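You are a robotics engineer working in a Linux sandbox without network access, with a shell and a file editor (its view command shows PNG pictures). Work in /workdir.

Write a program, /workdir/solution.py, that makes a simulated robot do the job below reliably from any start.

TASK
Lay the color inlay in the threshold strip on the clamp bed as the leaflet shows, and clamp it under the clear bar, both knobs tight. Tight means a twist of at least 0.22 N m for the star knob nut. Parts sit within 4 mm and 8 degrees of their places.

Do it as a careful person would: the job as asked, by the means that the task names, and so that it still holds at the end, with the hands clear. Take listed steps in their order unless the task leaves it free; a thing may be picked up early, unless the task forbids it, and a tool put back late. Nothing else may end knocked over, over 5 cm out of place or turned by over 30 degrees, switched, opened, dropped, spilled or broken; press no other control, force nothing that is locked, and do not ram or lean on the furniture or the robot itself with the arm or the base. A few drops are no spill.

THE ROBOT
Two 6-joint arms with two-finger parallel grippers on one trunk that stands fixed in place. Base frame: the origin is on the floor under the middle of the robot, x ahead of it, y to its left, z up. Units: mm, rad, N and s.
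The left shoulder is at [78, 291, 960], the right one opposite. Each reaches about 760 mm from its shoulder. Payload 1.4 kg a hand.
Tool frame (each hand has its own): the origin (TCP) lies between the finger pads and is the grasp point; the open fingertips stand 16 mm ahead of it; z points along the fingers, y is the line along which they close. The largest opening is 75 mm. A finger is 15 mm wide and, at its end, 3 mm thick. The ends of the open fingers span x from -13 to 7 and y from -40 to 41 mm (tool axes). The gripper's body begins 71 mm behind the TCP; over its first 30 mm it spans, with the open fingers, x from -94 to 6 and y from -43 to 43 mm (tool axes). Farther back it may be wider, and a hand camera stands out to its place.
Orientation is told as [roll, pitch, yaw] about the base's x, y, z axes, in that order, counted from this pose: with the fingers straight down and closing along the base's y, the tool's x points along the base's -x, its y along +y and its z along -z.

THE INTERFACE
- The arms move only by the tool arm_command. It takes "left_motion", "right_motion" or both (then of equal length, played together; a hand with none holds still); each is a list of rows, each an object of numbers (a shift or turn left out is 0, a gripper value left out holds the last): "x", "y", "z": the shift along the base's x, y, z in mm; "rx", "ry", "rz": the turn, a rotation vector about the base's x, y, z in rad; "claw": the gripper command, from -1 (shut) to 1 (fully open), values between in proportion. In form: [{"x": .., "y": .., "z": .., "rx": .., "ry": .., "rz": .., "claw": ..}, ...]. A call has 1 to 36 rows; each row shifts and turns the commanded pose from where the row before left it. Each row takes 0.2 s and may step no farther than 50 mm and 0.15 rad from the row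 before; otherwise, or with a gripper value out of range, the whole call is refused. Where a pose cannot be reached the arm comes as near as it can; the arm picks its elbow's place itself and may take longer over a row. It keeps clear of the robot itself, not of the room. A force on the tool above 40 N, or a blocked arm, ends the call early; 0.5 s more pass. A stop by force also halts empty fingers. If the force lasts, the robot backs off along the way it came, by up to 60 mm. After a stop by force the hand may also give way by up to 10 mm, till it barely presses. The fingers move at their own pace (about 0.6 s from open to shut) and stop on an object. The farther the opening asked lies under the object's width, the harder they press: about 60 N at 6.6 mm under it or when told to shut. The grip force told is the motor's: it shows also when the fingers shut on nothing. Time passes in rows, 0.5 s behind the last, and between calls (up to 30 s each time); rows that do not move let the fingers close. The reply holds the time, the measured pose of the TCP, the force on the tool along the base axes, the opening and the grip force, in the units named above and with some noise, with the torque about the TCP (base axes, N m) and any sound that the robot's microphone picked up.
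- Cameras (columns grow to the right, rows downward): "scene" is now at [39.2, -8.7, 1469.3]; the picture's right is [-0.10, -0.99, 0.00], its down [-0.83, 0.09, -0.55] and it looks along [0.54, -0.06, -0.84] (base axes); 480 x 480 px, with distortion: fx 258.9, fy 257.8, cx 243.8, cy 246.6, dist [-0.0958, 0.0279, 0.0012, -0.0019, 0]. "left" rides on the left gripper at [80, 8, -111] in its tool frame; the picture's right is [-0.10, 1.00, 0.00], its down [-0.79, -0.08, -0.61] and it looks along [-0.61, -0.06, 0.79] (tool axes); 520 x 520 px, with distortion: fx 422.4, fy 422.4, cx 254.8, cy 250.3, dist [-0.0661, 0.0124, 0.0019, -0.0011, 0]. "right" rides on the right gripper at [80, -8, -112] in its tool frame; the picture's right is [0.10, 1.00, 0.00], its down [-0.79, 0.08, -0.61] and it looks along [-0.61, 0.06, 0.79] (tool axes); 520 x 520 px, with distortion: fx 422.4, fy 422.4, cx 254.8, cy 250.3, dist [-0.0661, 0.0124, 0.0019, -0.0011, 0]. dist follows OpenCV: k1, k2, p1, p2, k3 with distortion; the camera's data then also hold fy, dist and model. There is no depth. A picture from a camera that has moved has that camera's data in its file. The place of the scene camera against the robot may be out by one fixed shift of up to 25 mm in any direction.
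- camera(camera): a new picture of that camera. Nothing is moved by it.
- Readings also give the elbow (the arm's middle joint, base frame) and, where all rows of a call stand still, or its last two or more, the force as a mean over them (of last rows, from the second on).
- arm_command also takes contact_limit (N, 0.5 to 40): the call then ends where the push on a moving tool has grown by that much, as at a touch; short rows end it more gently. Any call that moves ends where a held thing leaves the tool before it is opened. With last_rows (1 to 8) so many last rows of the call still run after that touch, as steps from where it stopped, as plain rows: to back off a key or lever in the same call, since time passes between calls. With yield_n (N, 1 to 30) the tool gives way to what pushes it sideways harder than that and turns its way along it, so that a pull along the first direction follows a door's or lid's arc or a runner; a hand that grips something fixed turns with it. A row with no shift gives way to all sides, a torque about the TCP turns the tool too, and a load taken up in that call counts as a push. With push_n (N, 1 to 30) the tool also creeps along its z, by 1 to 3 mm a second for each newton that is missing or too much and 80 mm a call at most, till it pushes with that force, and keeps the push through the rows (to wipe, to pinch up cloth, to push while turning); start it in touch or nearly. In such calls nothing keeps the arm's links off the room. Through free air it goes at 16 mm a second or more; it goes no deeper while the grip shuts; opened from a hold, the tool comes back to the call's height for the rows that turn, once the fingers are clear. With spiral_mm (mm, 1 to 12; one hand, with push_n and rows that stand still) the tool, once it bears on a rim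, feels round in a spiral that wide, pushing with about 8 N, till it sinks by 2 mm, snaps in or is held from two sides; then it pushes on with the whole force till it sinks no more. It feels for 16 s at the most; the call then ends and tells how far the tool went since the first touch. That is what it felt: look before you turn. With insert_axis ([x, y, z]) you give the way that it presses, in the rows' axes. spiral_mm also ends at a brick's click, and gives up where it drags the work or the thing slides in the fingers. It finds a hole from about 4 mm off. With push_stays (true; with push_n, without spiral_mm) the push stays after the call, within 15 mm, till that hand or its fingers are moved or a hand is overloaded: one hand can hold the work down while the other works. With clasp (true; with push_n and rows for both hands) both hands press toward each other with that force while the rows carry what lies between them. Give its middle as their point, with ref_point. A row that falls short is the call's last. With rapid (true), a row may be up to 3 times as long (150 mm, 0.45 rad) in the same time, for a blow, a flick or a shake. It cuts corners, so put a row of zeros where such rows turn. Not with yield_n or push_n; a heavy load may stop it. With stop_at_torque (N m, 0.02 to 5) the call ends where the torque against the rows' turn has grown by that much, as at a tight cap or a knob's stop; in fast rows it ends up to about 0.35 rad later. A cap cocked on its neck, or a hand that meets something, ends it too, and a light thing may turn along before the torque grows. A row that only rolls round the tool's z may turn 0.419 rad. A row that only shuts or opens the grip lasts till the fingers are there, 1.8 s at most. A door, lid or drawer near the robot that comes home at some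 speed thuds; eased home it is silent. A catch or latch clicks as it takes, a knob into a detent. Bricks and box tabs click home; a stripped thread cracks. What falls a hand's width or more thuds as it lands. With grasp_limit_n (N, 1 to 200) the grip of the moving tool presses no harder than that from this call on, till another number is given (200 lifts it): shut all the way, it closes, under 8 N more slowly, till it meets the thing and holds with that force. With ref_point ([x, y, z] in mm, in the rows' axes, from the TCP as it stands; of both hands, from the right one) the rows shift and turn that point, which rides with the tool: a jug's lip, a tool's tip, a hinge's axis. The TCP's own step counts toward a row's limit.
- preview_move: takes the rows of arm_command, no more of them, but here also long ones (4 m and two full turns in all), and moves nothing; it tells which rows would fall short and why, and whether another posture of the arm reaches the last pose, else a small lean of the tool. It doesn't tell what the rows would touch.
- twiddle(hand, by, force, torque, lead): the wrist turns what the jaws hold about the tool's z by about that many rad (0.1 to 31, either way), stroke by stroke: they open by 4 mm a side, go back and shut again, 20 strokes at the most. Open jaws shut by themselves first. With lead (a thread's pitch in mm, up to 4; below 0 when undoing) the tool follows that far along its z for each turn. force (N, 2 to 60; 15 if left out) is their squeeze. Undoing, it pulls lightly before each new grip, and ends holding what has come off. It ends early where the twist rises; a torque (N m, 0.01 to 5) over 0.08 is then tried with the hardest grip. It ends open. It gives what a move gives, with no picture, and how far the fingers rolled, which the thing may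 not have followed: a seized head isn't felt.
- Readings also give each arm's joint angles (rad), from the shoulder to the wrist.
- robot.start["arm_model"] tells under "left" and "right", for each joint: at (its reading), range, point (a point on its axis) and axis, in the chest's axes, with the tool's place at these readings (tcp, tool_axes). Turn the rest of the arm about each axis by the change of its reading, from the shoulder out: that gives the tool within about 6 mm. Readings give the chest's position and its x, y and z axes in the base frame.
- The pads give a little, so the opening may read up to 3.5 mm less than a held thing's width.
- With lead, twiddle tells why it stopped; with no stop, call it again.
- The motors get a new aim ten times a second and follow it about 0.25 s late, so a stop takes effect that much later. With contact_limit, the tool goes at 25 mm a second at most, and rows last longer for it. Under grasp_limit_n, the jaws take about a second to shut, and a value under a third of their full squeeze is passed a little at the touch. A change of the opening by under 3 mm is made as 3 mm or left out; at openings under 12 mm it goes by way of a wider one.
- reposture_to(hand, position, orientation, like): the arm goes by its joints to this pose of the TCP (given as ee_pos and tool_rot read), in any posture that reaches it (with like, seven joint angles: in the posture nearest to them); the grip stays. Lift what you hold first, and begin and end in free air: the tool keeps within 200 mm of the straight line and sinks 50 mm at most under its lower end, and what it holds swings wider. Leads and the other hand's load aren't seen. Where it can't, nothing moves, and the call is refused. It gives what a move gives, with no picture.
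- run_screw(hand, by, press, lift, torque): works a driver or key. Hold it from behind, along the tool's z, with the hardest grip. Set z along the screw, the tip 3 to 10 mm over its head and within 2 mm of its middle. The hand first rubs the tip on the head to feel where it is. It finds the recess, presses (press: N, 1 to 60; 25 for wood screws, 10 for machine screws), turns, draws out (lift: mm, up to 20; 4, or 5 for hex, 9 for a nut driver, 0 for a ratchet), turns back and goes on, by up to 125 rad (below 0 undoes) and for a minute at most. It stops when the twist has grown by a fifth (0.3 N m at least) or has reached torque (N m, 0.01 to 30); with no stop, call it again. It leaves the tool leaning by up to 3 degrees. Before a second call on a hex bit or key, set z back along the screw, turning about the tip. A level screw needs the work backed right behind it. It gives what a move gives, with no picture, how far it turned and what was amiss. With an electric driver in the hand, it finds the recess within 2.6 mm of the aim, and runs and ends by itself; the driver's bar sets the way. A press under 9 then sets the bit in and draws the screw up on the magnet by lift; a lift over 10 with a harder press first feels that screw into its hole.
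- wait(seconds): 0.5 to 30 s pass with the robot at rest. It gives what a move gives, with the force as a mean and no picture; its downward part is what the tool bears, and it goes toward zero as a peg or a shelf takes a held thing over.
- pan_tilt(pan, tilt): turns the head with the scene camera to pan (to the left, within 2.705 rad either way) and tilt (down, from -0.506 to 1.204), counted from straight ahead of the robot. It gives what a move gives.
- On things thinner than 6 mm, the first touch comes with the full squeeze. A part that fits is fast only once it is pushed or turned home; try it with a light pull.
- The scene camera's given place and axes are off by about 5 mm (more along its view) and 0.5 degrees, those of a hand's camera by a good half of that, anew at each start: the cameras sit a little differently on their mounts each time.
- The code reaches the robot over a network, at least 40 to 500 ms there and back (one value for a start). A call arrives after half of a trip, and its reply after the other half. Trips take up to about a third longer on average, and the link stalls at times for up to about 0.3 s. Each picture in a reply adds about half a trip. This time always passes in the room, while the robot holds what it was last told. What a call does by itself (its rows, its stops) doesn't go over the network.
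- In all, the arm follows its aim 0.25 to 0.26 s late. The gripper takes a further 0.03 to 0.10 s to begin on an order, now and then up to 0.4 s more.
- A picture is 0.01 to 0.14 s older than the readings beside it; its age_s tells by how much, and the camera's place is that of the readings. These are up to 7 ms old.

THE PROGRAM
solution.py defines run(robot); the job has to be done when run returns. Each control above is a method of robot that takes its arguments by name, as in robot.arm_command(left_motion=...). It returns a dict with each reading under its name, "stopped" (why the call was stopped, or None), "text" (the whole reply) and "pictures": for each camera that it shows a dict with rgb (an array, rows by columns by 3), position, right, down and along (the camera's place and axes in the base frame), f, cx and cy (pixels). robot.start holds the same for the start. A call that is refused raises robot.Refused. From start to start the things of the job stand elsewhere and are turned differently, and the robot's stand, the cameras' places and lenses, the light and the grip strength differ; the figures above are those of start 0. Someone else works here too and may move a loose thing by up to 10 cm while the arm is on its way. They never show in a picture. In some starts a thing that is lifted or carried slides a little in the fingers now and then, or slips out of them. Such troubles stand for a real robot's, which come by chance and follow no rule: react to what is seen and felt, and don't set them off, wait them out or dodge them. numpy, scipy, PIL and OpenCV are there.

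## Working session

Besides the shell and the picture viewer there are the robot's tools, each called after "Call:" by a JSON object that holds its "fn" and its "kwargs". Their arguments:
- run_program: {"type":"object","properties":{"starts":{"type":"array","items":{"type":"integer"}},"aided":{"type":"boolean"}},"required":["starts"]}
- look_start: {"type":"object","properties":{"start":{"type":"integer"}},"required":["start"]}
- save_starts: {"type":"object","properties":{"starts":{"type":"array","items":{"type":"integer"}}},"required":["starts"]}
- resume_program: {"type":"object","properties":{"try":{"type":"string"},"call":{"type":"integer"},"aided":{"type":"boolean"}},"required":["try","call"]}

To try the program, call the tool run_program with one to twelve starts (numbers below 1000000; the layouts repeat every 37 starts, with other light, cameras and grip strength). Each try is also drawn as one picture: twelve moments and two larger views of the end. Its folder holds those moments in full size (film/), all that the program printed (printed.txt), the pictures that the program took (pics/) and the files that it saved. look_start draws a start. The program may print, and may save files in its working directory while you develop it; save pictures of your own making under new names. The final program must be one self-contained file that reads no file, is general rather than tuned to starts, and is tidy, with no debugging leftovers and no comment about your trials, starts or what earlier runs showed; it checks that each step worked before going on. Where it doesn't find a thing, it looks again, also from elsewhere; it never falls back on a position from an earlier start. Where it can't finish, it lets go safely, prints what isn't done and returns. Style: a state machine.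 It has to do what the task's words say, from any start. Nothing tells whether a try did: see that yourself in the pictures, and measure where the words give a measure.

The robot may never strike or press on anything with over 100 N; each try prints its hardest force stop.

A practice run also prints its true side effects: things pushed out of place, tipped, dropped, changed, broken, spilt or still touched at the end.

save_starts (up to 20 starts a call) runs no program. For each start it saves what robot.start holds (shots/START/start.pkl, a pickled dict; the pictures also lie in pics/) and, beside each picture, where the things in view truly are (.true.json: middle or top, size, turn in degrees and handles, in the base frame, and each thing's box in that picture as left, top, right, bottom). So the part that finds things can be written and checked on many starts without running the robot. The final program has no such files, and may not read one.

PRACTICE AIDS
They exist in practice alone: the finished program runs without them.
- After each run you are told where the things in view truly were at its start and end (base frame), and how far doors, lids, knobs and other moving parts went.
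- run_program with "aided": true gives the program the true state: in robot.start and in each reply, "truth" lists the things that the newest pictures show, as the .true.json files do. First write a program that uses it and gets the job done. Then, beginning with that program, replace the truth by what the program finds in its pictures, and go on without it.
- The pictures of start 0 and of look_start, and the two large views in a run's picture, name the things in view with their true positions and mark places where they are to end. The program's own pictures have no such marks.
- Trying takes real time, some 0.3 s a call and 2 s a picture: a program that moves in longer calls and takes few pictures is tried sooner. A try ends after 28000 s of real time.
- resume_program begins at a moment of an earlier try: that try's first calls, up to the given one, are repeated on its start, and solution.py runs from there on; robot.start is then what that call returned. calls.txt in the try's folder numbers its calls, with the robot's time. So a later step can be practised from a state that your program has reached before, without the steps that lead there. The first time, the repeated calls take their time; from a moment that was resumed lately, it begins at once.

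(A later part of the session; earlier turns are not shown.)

View /tmp/m.png

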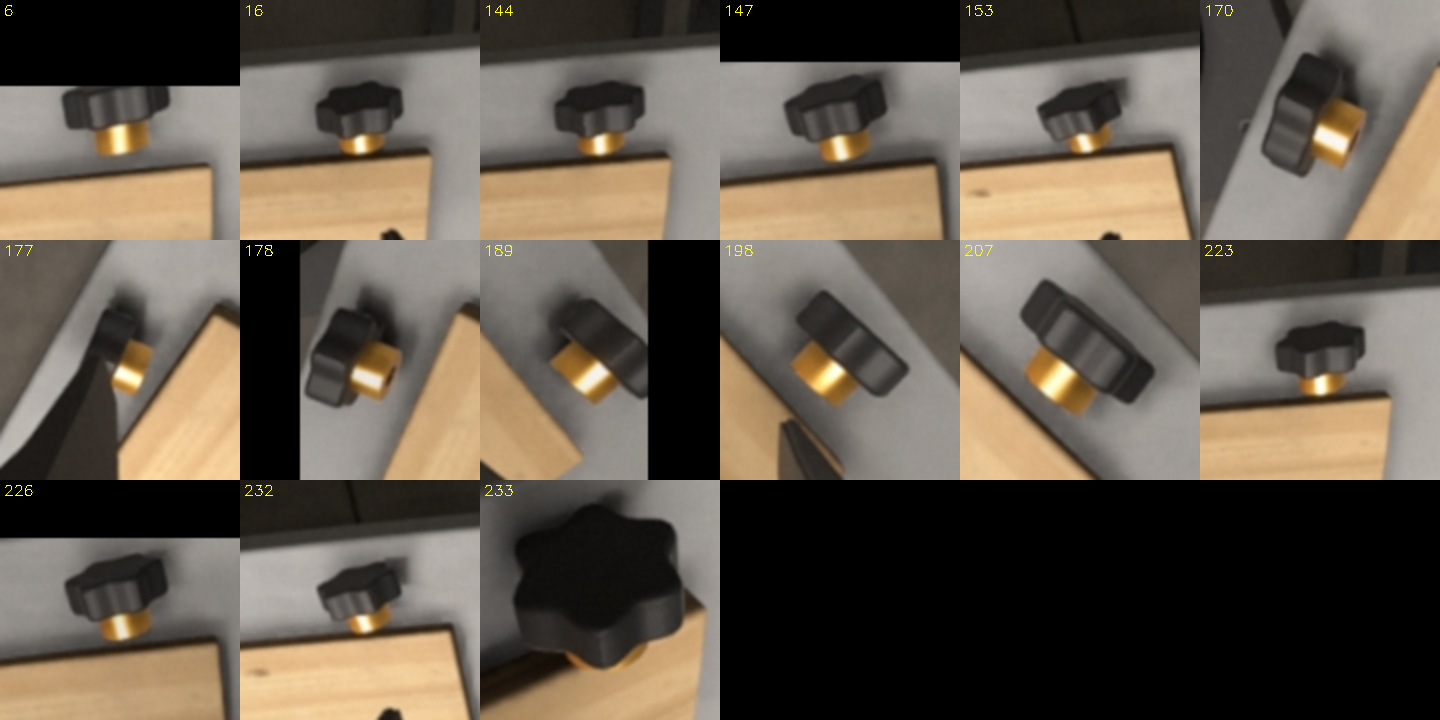

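```bash
cd /workdir && grep -n "MOST_SAG" src/*.py && cat src/60_bench.py
```

```text
src/20_arm.py:11:MOST_SAG = np.array([20.0, 50.0, 50.0, 80.0, 80.0, 80.0]) / 1000
src/20_arm.py:189:        self.sag = np.clip(self.sag + sag, -MOST_SAG, MOST_SAG)


# ----------------------------------------------------------------- the bench

PARKED = np.array([-0.85, 0.08, 1.65, 1.35, math.pi / 2, -0.5])
FIRST_LOOKS = [((0, -20, 10), 430, 0, 0.3), ((0, -100, 10), 260, -1.2, 0.2), ((0, -100, 10), 250, 1.6, 0.5),
               ((-130, -40, 0), 380, 0, 0), ((130, -70, 0), 380, 0, 0.3), ((-110, -330, 0), 380, 0, 0),
               ((60, -330, 0), 380, 0, 0.1)]
SIGHT_LINE = unit([0.0, -0.28, 1.0])
TABLE_TOP = Solid(box(3000, 3000, -100, TABLE), 1e3)
LEAFLET = Solid([(x, y, z) for x, z in ((229, -60), (290, 280), (500, 280), (500, -60)) for y in (-330, 330)], 1e3)
TUB = Solid(np.add(box(240, 200, TABLE, 70), (175, 558, 0)), 1e3)
BED_SIDES = Solid(box(96, 344, -50, 50), 1e3)
STUD_ROOM = [(Solid(box(12, 12, 0, STUD_TOP), 1e3), pose((0, y, 0))) for y in (STUD_PLACE, -STUD_PLACE)]
FIXED = [(solid, np.eye(4)) for solid in (TABLE_TOP, LEAFLET, TUB, BOARD, BED)] + STUD_ROOM


def finger_points(opening):
    points = []
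    for z in (FINGER_LENGTH, 12, 6, 0, -7, -15, -25, -36, -47, -54, -70):
        far = np.interp(z, (-54, -47, -36, 12.4, FINGER_LENGTH), (-93, -70, -52, -7.5, -6.5))
        thick = np.interp(z, (-54, -12, 13, FINGER_LENGTH), (25, 7.6, 3.3, 2.6))
        across = np.linspace(far, FINGER_EDGE, int((FINGER_EDGE - far) / 9) + 2)
        points += [(x, y, z) for x in across for y in (0, thick)]
    return np.vstack(both_fingers(points, opening))


def camera_points(arm):
    return apply(arm.mount, np.stack(grid([-15, -5, 5, 15], [-15, -5, 5, 15], [2, -12, -25]), axis=1))


def hand_points(arm, opening):
    """Points on the hand's surface, in the tool frame."""
    body = np.stack(grid(np.linspace(-94, 6, 10), np.linspace(-43, 43, 9), [-71]), axis=1)
    back = np.stack(grid([-95, -44, 7], [-43, 0, 43], [-95]), axis=1)
    wrist = np.stack(grid([-74, -44, -14], [-30, 0, 30], [-120, -145, -170, -200]), axis=1)
    bracket = between((0, 0, -119), (60, 0, -119), np.linspace(0, 1, 7))
    return np.vstack([finger_points(opening), body, back, wrist, camera_points(arm), bracket])


def clearance(poses, points, obstacles):
    """For each pose of a cloud of points, its least distance from the obstacles."""
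    placed = [(apply(T, solid.corners), solid.planes @ inverse(T), solid.fillet) for solid, T in obstacles]

    def least_gaps(some):
        cloud, least = apply(some, points), np.full(len(some), 60.0)
        low, high = cloud.min(axis=(0, 1)) - 60, cloud.max(axis=(0, 1)) + 60
        for corners, planes, fillet in placed:
            if np.all(corners.max(axis=0) > low) and np.all(corners.min(axis=0) < high):
                gaps = (planes[:, :3] @ cloud.reshape(-1, 3).T + planes[:, 3:]).max(axis=0) - fillet
                least = np.minimum(least, gaps.reshape(len(some), -1).min(axis=1))
        return least

    return in_batches(least_gaps, poses, 2 + 30000 // len(points))


def drooping(in_hand, points):
    """Points of a held thing, its longer end sunk as far as it may come to hang in a grip off its middle."""
    grip = inverse(in_hand)[0, 3]
    return points - np.outer(0.003 * np.maximum(grip * (grip - points[:, 0]), 0), UP)


def redness(colour):
    return np.log((colour[..., 0] + 4) / (colour[..., 1] + 4))


def warmth(colour):
    return np.log((colour[..., 0] + 4) / (colour[..., 2] + 4))


class Bench:
    """The board with its bed and loose things, as far as they are known, and the arms over it."""

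    def __init__(self, robot):
        self.robot = robot
        self.arms = [Arm(robot, "left"), Arm(robot, "right")]
        self.things = [Thing(kind) for kind in (STRIP, *PIECES, *PIECES, BAR, KNOB, KNOB)]
        self.bed_redness, self.light = {}, {}

    def all_of(self, kind):
        return [thing for thing in self.things if thing.kind is kind]

    def inlaid(self):
        return [thing for thing in self.things if thing.laid and thing.kind in PIECES]

    def bodies(self, without=()):
        return [(solid, thing.T) for thing in self.things for solid in thing.kind.solids
                if thing.T is not None and thing not in without]

    def obstacles(self, without=()):
        return FIXED + self.bodies(without)

    def fixture_outline(self, camera):
        least_red = self.bed_redness[camera]

        def bed(inside, outside):
            red = redness(inside)
            return logistic(15 * (red - least_red)) * logistic(20 * (red - redness(outside) - 0.12))

        def board(inside, outside):
            warmer = warmth(inside) - warmth(outside)
            return logistic(25 * (warmer - 0.12)) * logistic(15 * (least_red - redness(inside)))

        def outline(view, eye, reach):
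            parts = [(BED, bed, 1.5), (BOARD, board, 3.0)]
            if reach < 5 and np.linalg.norm(eye) < 450:
                parts += [(solid, None, 1.5) for solid in PINS + STUDS]
            covers = self.covers()
            for solid, likeness, margin in parts:
                points, tangents, out = edge_points(solid, eye)
                keep = view.is_free(view.project(points))
                others = [cover for cover in covers if cover[0] is not solid and (likeness or cover[0] is not BED)]
                keep[keep] = unhidden(points[keep], eye, others, margin, margin + 2)
                yield points[keep], tangents[keep], out[keep], likeness

        return outline

    def search_bed(self, view, camera, T, doubt):
        """Finds the bed from afar as the red patch of the right shape."""
        red = redness(cv2.blur(view.image, (3, 3))) * (view.image[..., 0] > 60)
        found = []
        for least_red in (0.22, 0.28, 0.34, 0.40, 0.46, 0.52):
            for blob in blobs(view, red > least_red, 600)[:3]:
                start = T
                if camera == "scene":
                    start = pose(view.on_level([blob.middle], BOARD_HEIGHT)[0], T[:3, :3])
                rough, cost = blob.fit(BED.corners * 1.01, start, doubt)
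                if cost < 60:
                    self.bed_redness[camera] = float(np.median(red[blob.mask > 0])) - 0.13
                    fit = fit_edges([view], rough, self.fixture_outline(camera), doubt, (6, 4, 2, 2), start)
                    found.append((fit.count, self.bed_redness[camera], fit))
        if not found or max(f[0] for f in found) < 80:
            return None
        _, self.bed_redness[camera], fit = max(found, key=lambda f: f[0])
        return fit

    def find_bed(self):
        """Places the robot against the bench with the head's camera."""
        for head in (None, (0.0, 0.95), (0.35, 0.9), (-0.35, 0.9), (0.0, 0.7)):
            if head:
                self.robot.pan_tilt(pan=head[0], tilt=head[1])
            view = View(self.robot.camera(camera="scene")["pictures"]["scene"])
            record(view, "scene")  #dbg
            fit = self.search_bed(view, "scene", np.eye(4), spread(40, 40, 15, 0.012, 0.012, 0.15))
            if fit and fit.share > 0.65:
                log("bed", fit.T[:3, 3], np.degrees(heading(fit.T)), fit.share, fit.count, self.bed_redness)  #dbg
                place = pose([*fit.T[:2, 3], (fit.T[2, 3] + BOARD_HEIGHT) / 2], rot_z(heading(fit.T)))
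                for arm in self.arms:
                    arm.model = Calibration(arm.side, inverse(place))
                return
        raise Setback("the clamp bed is not in sight")

    def survey(self):
        """Teaches each arm where it truly is, and finds the loose things."""
        for arm in self.arms:
            mount, share = find_mount(arm, self.robot.start["pictures"][arm.name])
            if share > 0.4:
                arm.mount = mount
            start = arm.q
            arm.sweep(lambda shares: between(start, PARKED, shares))
        self.find_bed()
        views = []
        for arm in self.arms:
            for (x, y, z), away, yaw, slant in FIRST_LOOKS:
                view = self.look_at(arm, (x, y * arm.side, z), away, yaw * arm.side, slant)
                if view is not None:
                    self.notice(view)
                    views.append(view)
        for kind in (STRIP, BAR):
            self.all_of(kind)[0].T = match_slab([view for view in views if view.wood is not None], kind, self.covers())
        self.search(self.things, None, views, rounds=1)

    def look(self, arm):
        """A picture from the hand, its place pinned down by the bed and board where they show."""
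        view = View(self.robot.camera(camera=arm.name)["pictures"][arm.name])
        arm.model.last_miss = np.eye(4)
        hide_fingers(view, arm)
        view.T = arm.tool @ arm.mount
        self.carry(arm)
        to_origin = np.eye(6)
        to_origin[:3, 3:] = np.cross(np.eye(3), arm.tool[:3, 3])
        doubt = 2 * to_origin @ arm.model.doubt(arm.q) @ to_origin.T
        if arm.name in self.bed_redness:
            fit = self.follow_bed(view, arm.name, doubt)
        else:
            fit = self.search_bed(view, arm.name, np.eye(4), doubt)
        view.pinned, before = fit is not None and fit.count >= 25 and fit.share > 0.55, arm.tool  #dbg
        if fit is not None and fit.count >= 25 and fit.share > 0.55:
            view.T = inverse(fit.T) @ view.T
            arm.model.learn(arm.q, view.T @ inverse(arm.mount), to_origin.T @ fit.information @ to_origin)
            self.carry(arm)
        self.weigh_light(view, arm.name)
        log("look", len(VIEWS), arm.name, fit and (round(fit.share, 2), fit.count), "at", arm.tool[:3, 3], "moved", show(offset(arm.tool, before)))  #dbg
        record(view, arm.name, arm)  #dbg
        return view

    def covers(self, without=()):
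        return [(solid, np.eye(4)) for solid in (BED, *STUDS)] + self.bodies(without)

    def in_sight(self, view, points, without=()):
        seen = view.is_free(view.project(points))
        seen[seen] = unhidden(points[seen], view.T[:3, 3], self.covers(without), 2.0, 0.0)
        return seen

    def weigh_light(self, view, camera):
        """Takes the board's wood as the picture's measure of colour, or else that of the last picture."""
        pixels = view.project(BARE_WOOD[self.in_sight(view, BARE_WOOD)])
        if len(pixels) > 25:
            wood = view.sample(pixels[None])[0]
            self.light[camera] = (np.median(hues(wood), axis=0), np.percentile(hues(wood) @ TINT, 30),
                                  0.94 * np.percentile(wood[:, 0], 95))
        view.wood, view.untinted, view.glare = self.light.get(camera, (None, 0.0, 255.0))

    def follow_bed(self, view, camera, doubt):
        """Finds the bed and the board near where the arm's model puts them."""
        point = view.on_level([(view.size[0] / 2, 150)], 0)[0]
        J = np.c_[np.eye(3), -np.cross(np.eye(3), point)]
        pixels = math.sqrt(np.trace(J @ doubt @ J.T)) * view.focal[0] / np.linalg.norm(point - view.T[:3, 3])
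        fits = []
        for widen in (1, 2.5):
            reaches = narrowing(min(50, widen * max(10, 2 * pixels)))
            fits.append(fit_edges([view], np.eye(4), self.fixture_outline(camera), doubt * widen ** 2, reaches))
            if fits[0].share > 0.85:
                break
        return fits[-1] if fits[-1].share > fits[0].share + 0.04 else fits[0]

    @staticmethod
    def carry(arm):
        if arm.held:
            arm.held.T = arm.tool @ arm.in_hand

    def moving_points(self, arm, opening=None):
        points = hand_points(arm, arm.opening if opening is None else opening)
        if arm.held:
            surface = arm.held.kind.surface
            points = np.vstack([points, apply(arm.in_hand, np.vstack([surface, drooping(arm.in_hand, surface)]))])
        return points

    @staticmethod
    def hull(arm, margin):
        """An obstacle round the arm, from its hand to its shoulder."""
        points = [*apply(arm.tool, hand_points(arm, arm.opening)), apply(arm.model.base, shoulder(arm.side))]
        return Solid(points, 1e3, fillet=margin), np.eye(4)

    def travel(self, arm, T, opening=None, step=42.0):
        """Goes to T through free air, by the joints, lifting the shoulder as far as things require."""
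        start, end = arm.aim, arm.joints(T)
        points, obstacles = self.moving_points(arm), self.obstacles([arm.held]) + [self.hull(self.other(arm), 10)]

        def joints(shares, lift):
            across = logistic(9 * (shares - 0.5)) * 1.0225 - 0.01125 if lift else shares
            q = between(start, end + arm.lag.sag * bool(arm.held), across)
            q[:, 1] -= lift * np.sin(math.pi * shares) ** 0.7
            return q

        shares, ways = np.linspace(0, 1, 25), []
        for lift in (0, 0.06, 0.12, 0.2, 0.3, 0.45):
            room = clearance(arm.model.tool(joints(shares, lift)), points, obstacles)
            wanted = np.minimum(22, np.minimum(room[0] + 90 * shares, room[-1] + 90 * (1 - shares)) - 4)
            ways.append((min(0, (room - wanted).min()), -lift))
            if ways[-1][0] == 0:
                break
        lift = -max(ways)[1]
        arm.sweep(lambda shares: joints(np.clip(shares, 0, 1), lift), step, opening)
        self.carry(arm)

    def park(self, arm):
        if abs(arm.q - PARKED).max() > 0.1:
            self.travel(arm, arm.model.tool(PARKED))

    def use(self, arm):
        """Clears the bench of the other arm."""
        self.park(self.other(arm))

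    def other(self, arm):
        return self.arms[arm is self.arms[0]]

    def vantage(self, arm, point, away, yaw=None, slant=0.0, busy=None):
        """A pose from which the hand's camera has the point in sight, clear of a busy hand; or None."""
        yaws, leans, ranges = grid(degrees(-180, 170, 10), degrees(-45, 30, 7.5), away * np.array([1, 1.2, 1.45]))
        R = attitude(yaws, leans)
        sight = R @ arm.mount[:3, :3] @ SIGHT_LINE
        eyes = point - ranges[:, None] * sight
        poses = pose(eyes - R @ arm.mount[:3, 3], R)
        q, usable = arm.model.joints(poses)
        slants = np.arccos(-sight[:, 2])
        cost = 2 * abs(slants - slant) + 3 * (ranges / away - 1) + arm.crowding(q)
        cost += 0.25 * np.linalg.norm(q - arm.q, axis=1) if yaw is None else abs(wrap(yaws - yaw))
        points, obstacles = self.moving_points(arm), self.obstacles([arm.held])
        if busy:
            hand = apply(busy.tool, hand_points(busy, busy.opening)[len(finger_points(0)):])
            usable &= ~Solid(hand, 1e3).hides(point, eyes, 15)
            cost += 1.5 * abs(sight @ np.cross(UP, busy.tool[:3, 1])) + 12 * np.maximum(slants - 0.95, 0)
            obstacles.append(self.hull(busy, 45))
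        for some in np.array_split(np.argsort(cost + 1e3 * ~usable)[:usable.sum()], 1 + usable.sum() // 40):
            if len(some) and len(clear := some[clearance(poses[some], points, obstacles) > 25]):
                return poses[clear[0]]
        return None

    def look_at(self, arm, point, away, yaw=None, slant=0.0):
        T = self.vantage(arm, np.array(point, float), away, yaw, slant)
        if T is None:
            return None
        self.use(arm)
        self.travel(arm, T)
        return self.look(arm)

    def notice(self, view, wanted=None):
        """Brings the small loose parts up to date with a picture; the wanted one is measured anew."""
        if view.wood is None:
            return
        spots, eye = seeds(view), view.T[:3, 3]
        loose = [thing for thing in self.things if not thing.kind.long and not thing.laid
                 and thing not in (arm.held for arm in self.arms)]

        def shows_at(thing, colour, pixel, within):
            body = [(solid, thing.T) for solid in thing.kind.solids]
            behind = view.on_level([pixel], TABLE)
            return thing.kind.colour == colour and not unhidden(behind, eye, body, within, 0.0)[0]

        def is_known(colour, pixel):
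            return any(shows_at(thing, colour, pixel, 1) for thing in self.things if thing.T is not None)

        for thing in (thing for thing in loose if thing.T is not None):
            plain = unit(eye - thing.middle)[2] > 0.6 and self.shows_whole(view, thing.kind, thing.T, [thing])
            if thing is wanted or plain and not any(shows_at(thing, *spot, 15) for spot in spots):
                thing.forget()
        moved = [thing for thing in loose if thing.T is None and thing.last_place is not None]
        spots += [(thing.kind.colour, pixel) for thing in moved
                  if view.is_free(pixel := view.project(thing.last_place + 5 * UP))]
        for on_board in (True, False):
            missing = [thing for thing in loose if thing.T is None]
            found = [self.identify(view, colour, pixel, on_board, alike) for colour, pixel in spots
                     if (alike := [thing for thing in missing if thing.kind.colour == colour])
                     and not is_known(colour, pixel) and self.in_sight(view, view.on_level([pixel], 6))[0] == on_board]
            for _, kind, T in sorted(filter(None, found), key=lambda match: -match[0]):
                middle = apply(T, kind.middle)
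                alike = [thing for thing in missing if thing.T is None and thing.kind is kind]
                if alike and not is_known(kind.colour, view.project(middle)):
                    ways = [np.linalg.norm(thing.last_place - middle) if thing in moved else 150 for thing in alike]
                    thing = alike[np.argmin(ways)]
                    thing.found_at(T)
                    log("  found", kind.name, _, thing.middle, np.degrees(heading(T)), np.degrees(tilt(T)))  #dbg

    def identify(self, view, colour, pixel, on_board, missing):
        """The worth, kind and pose of what shows at the pixel, or None. Only a moved thing can be on the bed."""
        found = []
        by_bed = clearance(pose(view.on_level([pixel], 25)[0]), np.zeros((1, 3)), [(BED, np.eye(4))]) < 20
        for kind in (kind for kind in (*PIECES, KNOB) if kind.colour == colour):
            if on_board:
                worth, share, T = match(view, kind, pixel)
                sure = worth > 5 and share > 0.62 and self.shows_whole(view, kind, T)
                found.append((worth + 1.5, kind, T, sure))
            if by_bed and any(thing.kind is kind and thing.last_place is not None for thing in missing):
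                relief = Relief([(BED, np.eye(4)), *self.bodies([thing for thing in self.things if not thing.laid])])
                worth, share, T = match_perched(view, kind, pixel, relief, self.covers())
                sure = worth > 8 and share > 0.72 and self.shows_whole(view, kind, T, self.things)
                found.append((worth, kind, T, sure))
        *best, sure = max(found, key=lambda match: match[0], default=[False])
        return best if sure else None

    def shows_whole(self, view, kind, T, without=()):
        near = np.linalg.norm(T[:3, 3] - view.T[:3, 3]) < 500
        return near and self.in_sight(view, apply(T, kind.surface), without).mean() > 0.9

    def search(self, things, near=None, views=(), rounds=3):
        """Looks over the bench, outward from near and from ever other sides, till the things are found."""
        views = list(views)
        if near is not None and near[2] > BED_TOP:
            for away, yaw, slant in ((230, 0.0, 0.2), (210, 1.2, 0.5), (210, -1.2, 0.5)):
                if any(thing.T is None and not thing.kind.long for thing in things):
                    if view := self.look_at(self.nearest_arm(near), (*near[:2], BED_TOP + 15), away, yaw, slant):
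                        self.notice(view)
        xs, ys = grid(np.arange(-200, 221, 30), np.arange(-480, 481, 30))
        cells = np.c_[xs, ys, 0 * xs + 3.0]
        left_out = [(TUB, np.eye(4))] + [(BED, np.eye(4))] * (near is None)
        cells = cells[clearance(pose(cells), np.zeros((1, 3)), left_out) > 12]
        surround = np.array([(0, 0, 0), (22, 0, 0), (-22, 0, 0), (0, 22, 0), (0, -22, 0)])
        order = np.hypot(*((cells - (near if near is not None else (-20, 0, 0)))[:, :2] * (1, 0.6)).T)
        for away, slant, turn in ((400, 0.15, 0.0), (300, 0.45, 0.9), (260, 0.2, -0.9))[:rounds]:
            unseen, counted = np.ones(len(cells), bool), len(views) if turn else 0
            while True:
                for view in views[counted:]:
                    free = view.is_free(view.project(cells[:, None] + surround)).all(axis=1)
                    unseen &= ~(free & (np.linalg.norm(cells - view.T[:3, 3], axis=1) < 1.2 * away))
                if len(views) > counted:
                    recent = [view for view in views[-8:] if view.wood is not None]
                    for thing in things:
                        if thing.T is None and thing.kind.long:
                            thing.T = match_slab(recent, thing.kind, self.covers())
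                counted = len(views)
                if all(thing.T is not None for thing in things):
                    return
                if not unseen.any():
                    break
                first = np.argmin(order + 1e4 * ~unseen)
                group = unseen & (np.linalg.norm(cells - cells[first], axis=1) < 0.3 * away)
                unseen[first] = False
                point = cells[group].mean(axis=0)
                arm = self.nearest_arm(point)
                view = self.look_at(arm, point, away, turn * arm.side, slant)
                if view is not None:
                    self.notice(view)
                    views.append(view)

    def nearest_arm(self, point):
        return min(self.arms, key=lambda arm: np.linalg.norm(apply(arm.model.base, shoulder(arm.side)) - point))
```

```bash
cd /workdir && cat src/20_arm.py
```

```text
# ----------------------------------------------------------------- the arms

UPPER_ARM, FOREARM, FOREARM_BEND = 264.0, math.hypot(245, 60), math.atan2(60, 245)
SHOULDER_LINK, WRIST_LINK = 20.0, 74.0
TCP_FROM_WRIST = np.array([43.8, 0.0, 166.3])
JOINT_LOW = np.array([-2.583, -1.536, 0.035, -1.536, 0.035, -2.059])
JOINT_HIGH = np.array([3.019, 2.059, 2.7, 1.536, 3.107, 2.059])
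FRICTION = np.array([2.8, 7.0, 3.5, 4.5, 4.5, 4.0]) / 1000
MOST_SAG = np.array([20.0, 50.0, 50.0, 80.0, 80.0, 80.0]) / 1000
STIFFNESS = np.array([80.0, 80.0, 80.0, 10.0, 10.0, 10.0]) * 1000
FULL_OPENING = 75.0
STAND_FRONT_TOP = np.array([170.0, 852.0])
HAND_BALLS = np.array([(80, 0, -111, 15), (-44, 0, -166, 26), (-44, 0, -71, 62), (0, 0, 0, 20)], float)
UNMODELLED = np.diag(np.array([0.4, 0.4, 0.4, 0.001, 0.001, 0.001]) ** 2)


class Setback(Exception):
    """A step did not work out; the state machine decides how to go on."""


def shoulder(side):
    return np.array([60.0, -300.0 * side, 960.0])


def forward(side, q):
    """Tool poses in the base frame for joint angles q (the six that move)."""
    swing, lift, elbow, wrist, sideways, roll = np.moveaxis(q, -1, 0)
    tip, fore = lift + elbow + wrist - math.pi, lift + elbow - FOREARM_BEND
    out = SHOULDER_LINK + UPPER_ARM * np.sin(lift) + FOREARM * np.sin(fore) - WRIST_LINK * np.sin(tip)
    up = UPPER_ARM * np.cos(lift) + FOREARM * np.cos(fore) - WRIST_LINK * np.cos(tip)
    R = rot_z(side * swing) @ rot_y(tip) @ rot_x(side * (math.pi / 2 - sideways)) @ rot_z(-side * roll)
    R = R @ FINGERS_DOWN
    p = np.stack([out * np.cos(swing), side * out * np.sin(swing), up], axis=-1)
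    return pose(p + shoulder(side) + R @ TCP_FROM_WRIST, R)


def backward(side, T):
    """Joint angles for tool poses, and how far the elbow is from stretched out, in mm."""
    w = T[..., :3, 3] - T[..., :3, :3] @ TCP_FROM_WRIST - shoulder(side)
    swing = np.arctan2(w[..., 1], w[..., 0])
    R = rot_z(-swing) @ T[..., :3, :3]
    tip, sideways = np.arctan2(-R[..., 0, 2], -R[..., 2, 2]), np.arcsin(np.clip(R[..., 1, 2], -1, 1))
    R = rot_x(-sideways) @ rot_y(-tip) @ R @ FINGERS_DOWN
    out = np.hypot(w[..., 0], w[..., 1]) - SHOULDER_LINK + WRIST_LINK * np.sin(tip)
    up = w[..., 2] + WRIST_LINK * np.cos(tip)
    span = np.hypot(out, up)
    bend = np.arccos(np.clip((span ** 2 - UPPER_ARM ** 2 - FOREARM ** 2) / (2 * UPPER_ARM * FOREARM), -1, 1))
    lift = np.arctan2(out, up) - np.arctan2(FOREARM * np.sin(bend), UPPER_ARM + FOREARM * np.cos(bend))
    elbow = bend + FOREARM_BEND
    roll = -side * np.arctan2(R[..., 1, 0], R[..., 0, 0])
    q = [side * swing, lift, elbow, tip + math.pi - lift - elbow, math.pi / 2 - side * sideways, roll]
    return np.stack(q, axis=-1), UPPER_ARM + FOREARM - span


def gravity_torques(side, q):
    """Rough torques of the arm's own weight on its joints, in N m."""
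    swing, lift, elbow, wrist, sideways, roll = np.moveaxis(q, -1, 0)
    tip = lift + elbow + wrist - math.pi
    upper, fore = UPPER_ARM * np.sin(lift), FOREARM * np.sin(lift + elbow - FOREARM_BEND)
    bent = rot_y(tip) @ rot_x(side * (math.pi / 2 - sideways))
    R = bent @ rot_z(-side * roll) @ FINGERS_DOWN
    hand = R @ np.array([20.0, 0.0, 60.0])
    moment = np.cross(hand, -0.9 * UP)
    at_wrist = 0.9 * hand[..., 0] - 1.15 * WRIST_LINK * np.sin(tip)
    at_elbow = at_wrist + 2.0 * fore
    torques = [0 * swing, at_elbow + 3.3 * upper, at_elbow, at_wrist,
               -side * (moment * bent[..., 0]).sum(-1), side * (moment * R[..., 2]).sum(-1)]
    return np.stack(torques, axis=-1) / 102


class Calibration:
    """Where a hand truly is on the bench, given its joint readings; learnt from pictures.

    The unknowns are the joints' zero errors, their sag under load and their play, small
    displacements of the arm's foot and of the hand on the wrist, and a smooth drift of the hand's
    place with the posture, which is largest where the elbow is nearly straight.
    """

    ZERO, SAG, PLAY, FOOT, FLANGE, DRIFT = (slice(6 * k, 6 * k + 6 if k < 5 else None) for k in range(6))
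    SPREAD = np.r_[[0.03] * 6, 1e-6, 0.003, 0.003, 0.015, 0.02, 0.02, 0.002, [0.0007] * 5,
                   [18.0] * 3, [0.012] * 3, [1.0] * 3, [0.004] * 3,
                   np.outer([1.5] * 6 + [0], [1, 1, 1]).ravel() + np.r_[[0] * 18, 6, 1, 2]]

    def __init__(self, side, base):
        self.side, self.base = side, base
        self.x = np.zeros(len(self.SPREAD))
        self.covariance = np.diag(self.SPREAD ** 2)
        self.sightings = []
        self.slack = np.zeros(6)
        self.last_miss = np.eye(4)

    def moved(self, change):
        """Follows each joint through its play, from -1 to 1."""
        self.slack = np.clip(self.slack + change / 0.004, -1, 1)

    def modelled(self, q, slack, x):
        straight = np.logaddexp(0, (0.98 - q[..., 2:3]) / 0.04) * 0.1
        shapes = np.concatenate([q - (0.2, 0.8, 1.0, 1.1, 1.57, 0.0), straight], axis=-1) * (1, 1, 1, 1, 1, 0.3, 1)
        drift = (shapes[..., None] * x[..., self.DRIFT].reshape(*x.shape[:-1], 7, 3)).sum(axis=-2)
        true = q + x[..., self.ZERO] + x[..., self.SAG] * gravity_torques(self.side, q) + x[..., self.PLAY] * slack
        T = shifted(forward(self.side, true), (rot_z(self.side * q[..., 0]) @ drift[..., None])[..., 0])
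        foot = pose(shoulder(self.side))
        return self.base @ nudged(foot, x[..., self.FOOT]) @ inverse(foot) @ T @ nudged(np.eye(4), x[..., self.FLANGE])

    def slopes(self, q, slack):
        steps = self.SPREAD * 1e-3
        T = self.modelled(q[:, None], slack[:, None], self.x + np.diag(steps))
        return np.swapaxes(offset(T, self.modelled(q, slack, self.x)[:, None]), 1, 2) / steps

    def tool(self, q):
        return self.modelled(q, self.slack, self.x) @ self.last_miss

    def joints(self, T, margin=0.08):
        """The readings at which the tool is truly at T, and whether the arm gets there with a margin to its stops."""
        told = inverse(self.base) @ T
        for _ in range(4):
            q, spare = backward(self.side, told)
            told = forward(self.side, q) @ inverse(self.tool(q)) @ T
        q, spare = backward(self.side, told)
        inside = np.all((q > JOINT_LOW + margin) & (q < JOINT_HIGH - margin), axis=-1)
        return q, inside & (spare > 0.5 + 40 * margin)

    def noise(self, J):
        loose = J[..., self.ZERO] * (0.0015, 0.0005, 0.0005, 0.0015, 0.0012, 0.0012)
        return loose @ np.swapaxes(loose, -1, -2) + UNMODELLED

    def doubt(self, q):
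        J = self.slopes(q[None], self.slack[None])[0]
        return J @ self.covariance @ J.T + self.noise(J)

    def learn(self, q, T, information):
        """Takes in that the tool was seen at T."""
        noise = self.noise(self.slopes(q[None], self.slack[None])[0])
        weight = np.linalg.inv(np.eye(6) + information @ noise) @ information
        self.sightings.append((q, self.slack, T, (weight + weight.T) / 2))
        Q, slack, seen, W = (np.array(column) for column in zip(*self.sightings[-120:]))
        prior = np.diag(self.SPREAD ** -2.0)
        for _ in range(3):
            J, e = self.slopes(Q, slack), offset(self.modelled(Q, slack, self.x), seen)
            trust = 1 / (1 + np.einsum("ni,nij,nj->n", e, W, e) / 40)
            JW = np.swapaxes(J, 1, 2) @ W * trust[:, None, None]
            self.covariance = np.linalg.inv(prior + (JW @ J).sum(axis=0))
            self.x = self.x - self.covariance @ (prior @ self.x + np.einsum("naj,nj->a", JW, e))
        self.last_miss = inverse(self.modelled(q, self.slack, self.x)) @ T


def between(a, b, shares):
    return np.add(a, np.outer(shares, np.subtract(b, a)))


def eased(count):
    """Shares of a way for count rows, with a gentle start and end."""
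    speed = np.minimum(1, np.minimum(np.arange(1, count + 1), np.arange(count, 0, -1)) / 3)
    return np.cumsum(speed) / speed.sum()


class Lag:
    """By how much each joint stays behind its aim, learnt from the moves through free air.

    There is a sag that changes slowly with posture and load, and a drag against the way that the
    joint last went, which grows up to the joint's friction.
    """

    def __init__(self):
        self.sag, self.friction, self.drag = np.zeros(6), FRICTION, np.zeros(6)
        self.covariance = np.array([np.diag([0.003, friction / 2]) ** 2 for friction in FRICTION])

    def follow(self, change):
        self.drag = np.clip(self.drag + change, -self.friction, self.friction)
        self.covariance[:, 0, 0] += 2e-5 * abs(change).max()

    def load_changed(self):
        self.covariance[:, 0, 0] += 0.015 ** 2

    def unload(self):
        self.sag = np.zeros(6)
        self.load_changed()

    def learn(self, lag):
        share = self.drag / self.friction
        slope = np.c_[np.ones(6), share]
        spread = (self.covariance * slope[:, None]).sum(axis=2)
        gain = spread / ((spread * slope).sum(axis=1, keepdims=True) + 0.002 ** 2)
        self.covariance -= gain[:, :, None] * spread[:, None]
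        self.covariance += np.diag([0.0008, 0.0002]) ** 2
        sag, friction = gain.T * (lag - self.sag - self.drag)
        self.sag = np.clip(self.sag + sag, -MOST_SAG, MOST_SAG)
        self.friction = np.clip(self.friction + friction, FRICTION / 3, FRICTION * 3)
        self.drag = share * self.friction


class Stopped(Setback):
    """The robot ended a move early."""


def play(parts, rest=1, opening=None, **options):
    """Sends one arm, or both together, through their aims, which are joint angles."""
    motions = {arm.name + "_motion": arm.rows(aims, rest) for arm, aims in parts.items()}
    for rows in motions.values():
        if opening is not None:
            rows[0]["claw"] = float(np.clip(2 * opening / FULL_OPENING - 1, -1, 1))
    for first in range(0, len(rows), 36):
        some = {name: rows[first:first + 36] for name, rows in motions.items()}
        reply = next(iter(parts)).robot.arm_command(**some, **options)
        for arm in parts:
            arm.read(reply)
        if reply["stopped"] or "hand out of reach" in reply["text"]:
            for arm in parts:
                arm.aim, arm.lag.drag = arm.q, np.zeros(6)
                arm.lag.load_changed()
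                arm.dead_ends += [arm.q] * (f"{arm.name} hand out of reach" in reply["text"])
            raise Stopped(f"a move was {reply['stopped'] or 'cut short'}")


class Arm:
    """Moves one arm through true poses on the bench, making up for the lag of its joints."""

    def __init__(self, robot, name):
        self.robot, self.name = robot, name
        self.side = 1 if name == "right" else -1
        self.model, self.lag = Calibration(self.side, np.eye(4)), Lag()
        self.q = np.delete(robot.start[name + "_joint angles"], 2)
        self.read(robot.start)
        self.aim = self.q
        self.told_mount = inverse(forward(self.side, self.q)) @ View(robot.start["pictures"][name]).told
        self.mount = self.told_mount
        self.held, self.in_hand, self.dead_ends = None, None, []

    def read(self, reply):
        R = Rotation.from_euler("xyz", reply[self.name + "_tool_rot"]).as_matrix()
        q = backward(self.side, pose(reply[self.name + "_ee_pos"], R @ FINGERS_DOWN))[0]
        self.model.moved(q - self.q)
        self.q = q
        self.opening = float(reply[self.name + "_grip_width"])
        self.moment = np.array(reply[self.name + "_moment"], float)
        trace(self, reply)  #dbg

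    @property
    def tool(self):
        return self.model.tool(self.q)

    def crowding(self, q):
        """A cost for postures with the hand near the robot's own stand, or near where the arm has fallen short."""
        beyond = apply(forward(self.side, q), HAND_BALLS[:, :3])[..., ::2] - STAND_FRONT_TOP
        room = np.linalg.norm(np.maximum(beyond, 0), axis=-1) + np.minimum(beyond.max(axis=-1), 0) - HAND_BALLS[:, 3]
        shortfalls = sum(abs(q - end).max(axis=-1) < 0.3 for end in self.dead_ends)
        return 0.4 * np.maximum(16 - room.min(axis=-1), 0) + 4 * shortfalls

    def joints(self, poses):
        """Joint angles for true poses; where the arm falls just short of one, the hand leans out a little."""
        places, q, reached = poses[..., :3, 3], 0.0, np.zeros(poses.shape[:-2], bool)
        axes = unit(np.cross(places - apply(self.model.base, shoulder(self.side)), UP))
        for lean in degrees(0, 6, 0.5):
            leaning, reachable = self.model.joints(pose(places, rot_exp(lean * axes) @ poses[..., :3, :3]), 0.0)
            q, reached = np.where(reached[..., None], q, leaning), reached | reachable
            if reached.all():
                return q
        raise Setback(f"the {self.name} arm does not reach there")

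    def rows(self, aims, rest):
        """The rows of a call that goes through the aims, which are joint angles, and then stands still."""
        aims = np.array([self.aim, *aims, *[aims[-1] if len(aims) else self.aim] * rest])
        for change in np.diff(aims, axis=0):
            self.lag.follow(change)
        self.aim, poses = aims[-1], forward(self.side, aims)
        return [dict(zip(("x", "y", "z", "rx", "ry", "rz"), step)) for step in offset(poses[1:], poses[:-1]).tolist()]

    def play(self, aims, rest=1, opening=None, **options):
        play({self: aims}, rest, opening, **options)

    def sampled(self, way, step):
        """As few points on way(shares), a curve of joint angles, as the step in mm allows."""
        for count in itertools.count(2):
            aims = way(np.r_[0, eased(count)])
            x = offset(forward(self.side, aims[1:]), forward(self.side, aims[:-1]))
            shift, turn = np.linalg.norm(x.reshape(-1, 2, 3), axis=2).max(axis=0)
            if shift < step and turn < min(0.12, step / 80):
                return aims[1:]

    def sweep(self, way, step=42.0, opening=None):
        self.play(self.sampled(way, step), 2, opening)
        self.lag.learn(self.aim - self.q)

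    def slopes(self, q):
        """How the fingertips shift and turn with each joint."""
        tips = forward(self.side, q + 1e-5 * np.eye(7, 6)) @ pose(FINGER_LENGTH * UP)
        return offset(tips[:6], tips[6]) / 1e-5

    def way_to(self, T, step, force=(0, 0, 0)):
        """Aims that take up the joints' friction and then lead to the true pose T, to push there with a force."""
        end = self.joints(T)
        drag = self.lag.friction * np.clip((end - self.q) / 0.002, -1, 1)
        start = self.aim - self.lag.drag + drag
        end = end + self.lag.sag + drag + self.slopes(end)[:, :3] @ force / STIFFNESS
        return [start, *self.sampled(lambda shares: between(start, end, shares), step)]

    def move(self, T, step=6.0, opening=None):
        """A short, fine move through free air."""
        self.play(self.way_to(T, step), 1, opening)
        self.lag.learn(self.aim - self.q)
        log("     move", show(offset(self.tool, T)), "sag", self.lag.sag * 1000, self.lag.friction * 1000)  #dbg

    def settle(self, T, within=0.7, axes=(1, 1, 0.5), tries=4):
        for _ in range(tries):
            self.move(T)
            error = offset(self.tool, T)
            if np.linalg.norm(error[:3] * axes) < within and np.linalg.norm(error[3:]) < 0.012:
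                return
        if np.linalg.norm(error[:3]) > 6:
            self.lag.unload()
            raise Setback(f"something is in the way of the {self.name} hand")

    def press(self, T, force=(0, 0, 0), step=3.0):
        """Heads for T, where the hand is to meet something and push on it; returns how far it ends from T."""
        self.play(self.way_to(T, step, force), 2)
        log("     press", show(offset(self.tool, T)))  #dbg
        return offset(self.tool, T)

    def way_along(self, poses, forces):
        """Aims that lead the tool through true poses, a row for each, pushing with one force or one for each."""
        joints = self.joints(poses)
        drags = self.lag.friction * np.clip(np.gradient(joints, axis=0) / 0.002, -1, 1)
        forces = np.broadcast_to(forces, (len(joints), 3))
        return joints + self.lag.sag + drags + [self.slopes(q)[:, :3] @ f / STIFFNESS for q, f in zip(joints, forces)]

    def follow(self, poses, forces=(0, 0, 0), rest=1, **options):
        self.play(self.way_along(poses, forces), rest, **options)

    def relax(self, opening=None, down=0.0):
        """Takes all strain but a downward force out of the joints, so that the hand stays put when it then lets go."""
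        aim = self.q + self.lag.sag - down * self.slopes(self.q)[:, 2] / STIFFNESS
        self.play(between(self.aim, aim, (0.5, 1)))
        self.lag.drag = np.zeros(6)
        if opening is not None:
            self.play([], opening=opening, grasp_limit_n=200)

    def set_opening(self, opening, force=200):
        self.play([], opening=opening, grasp_limit_n=force)
        self.play([], rest=2)
```

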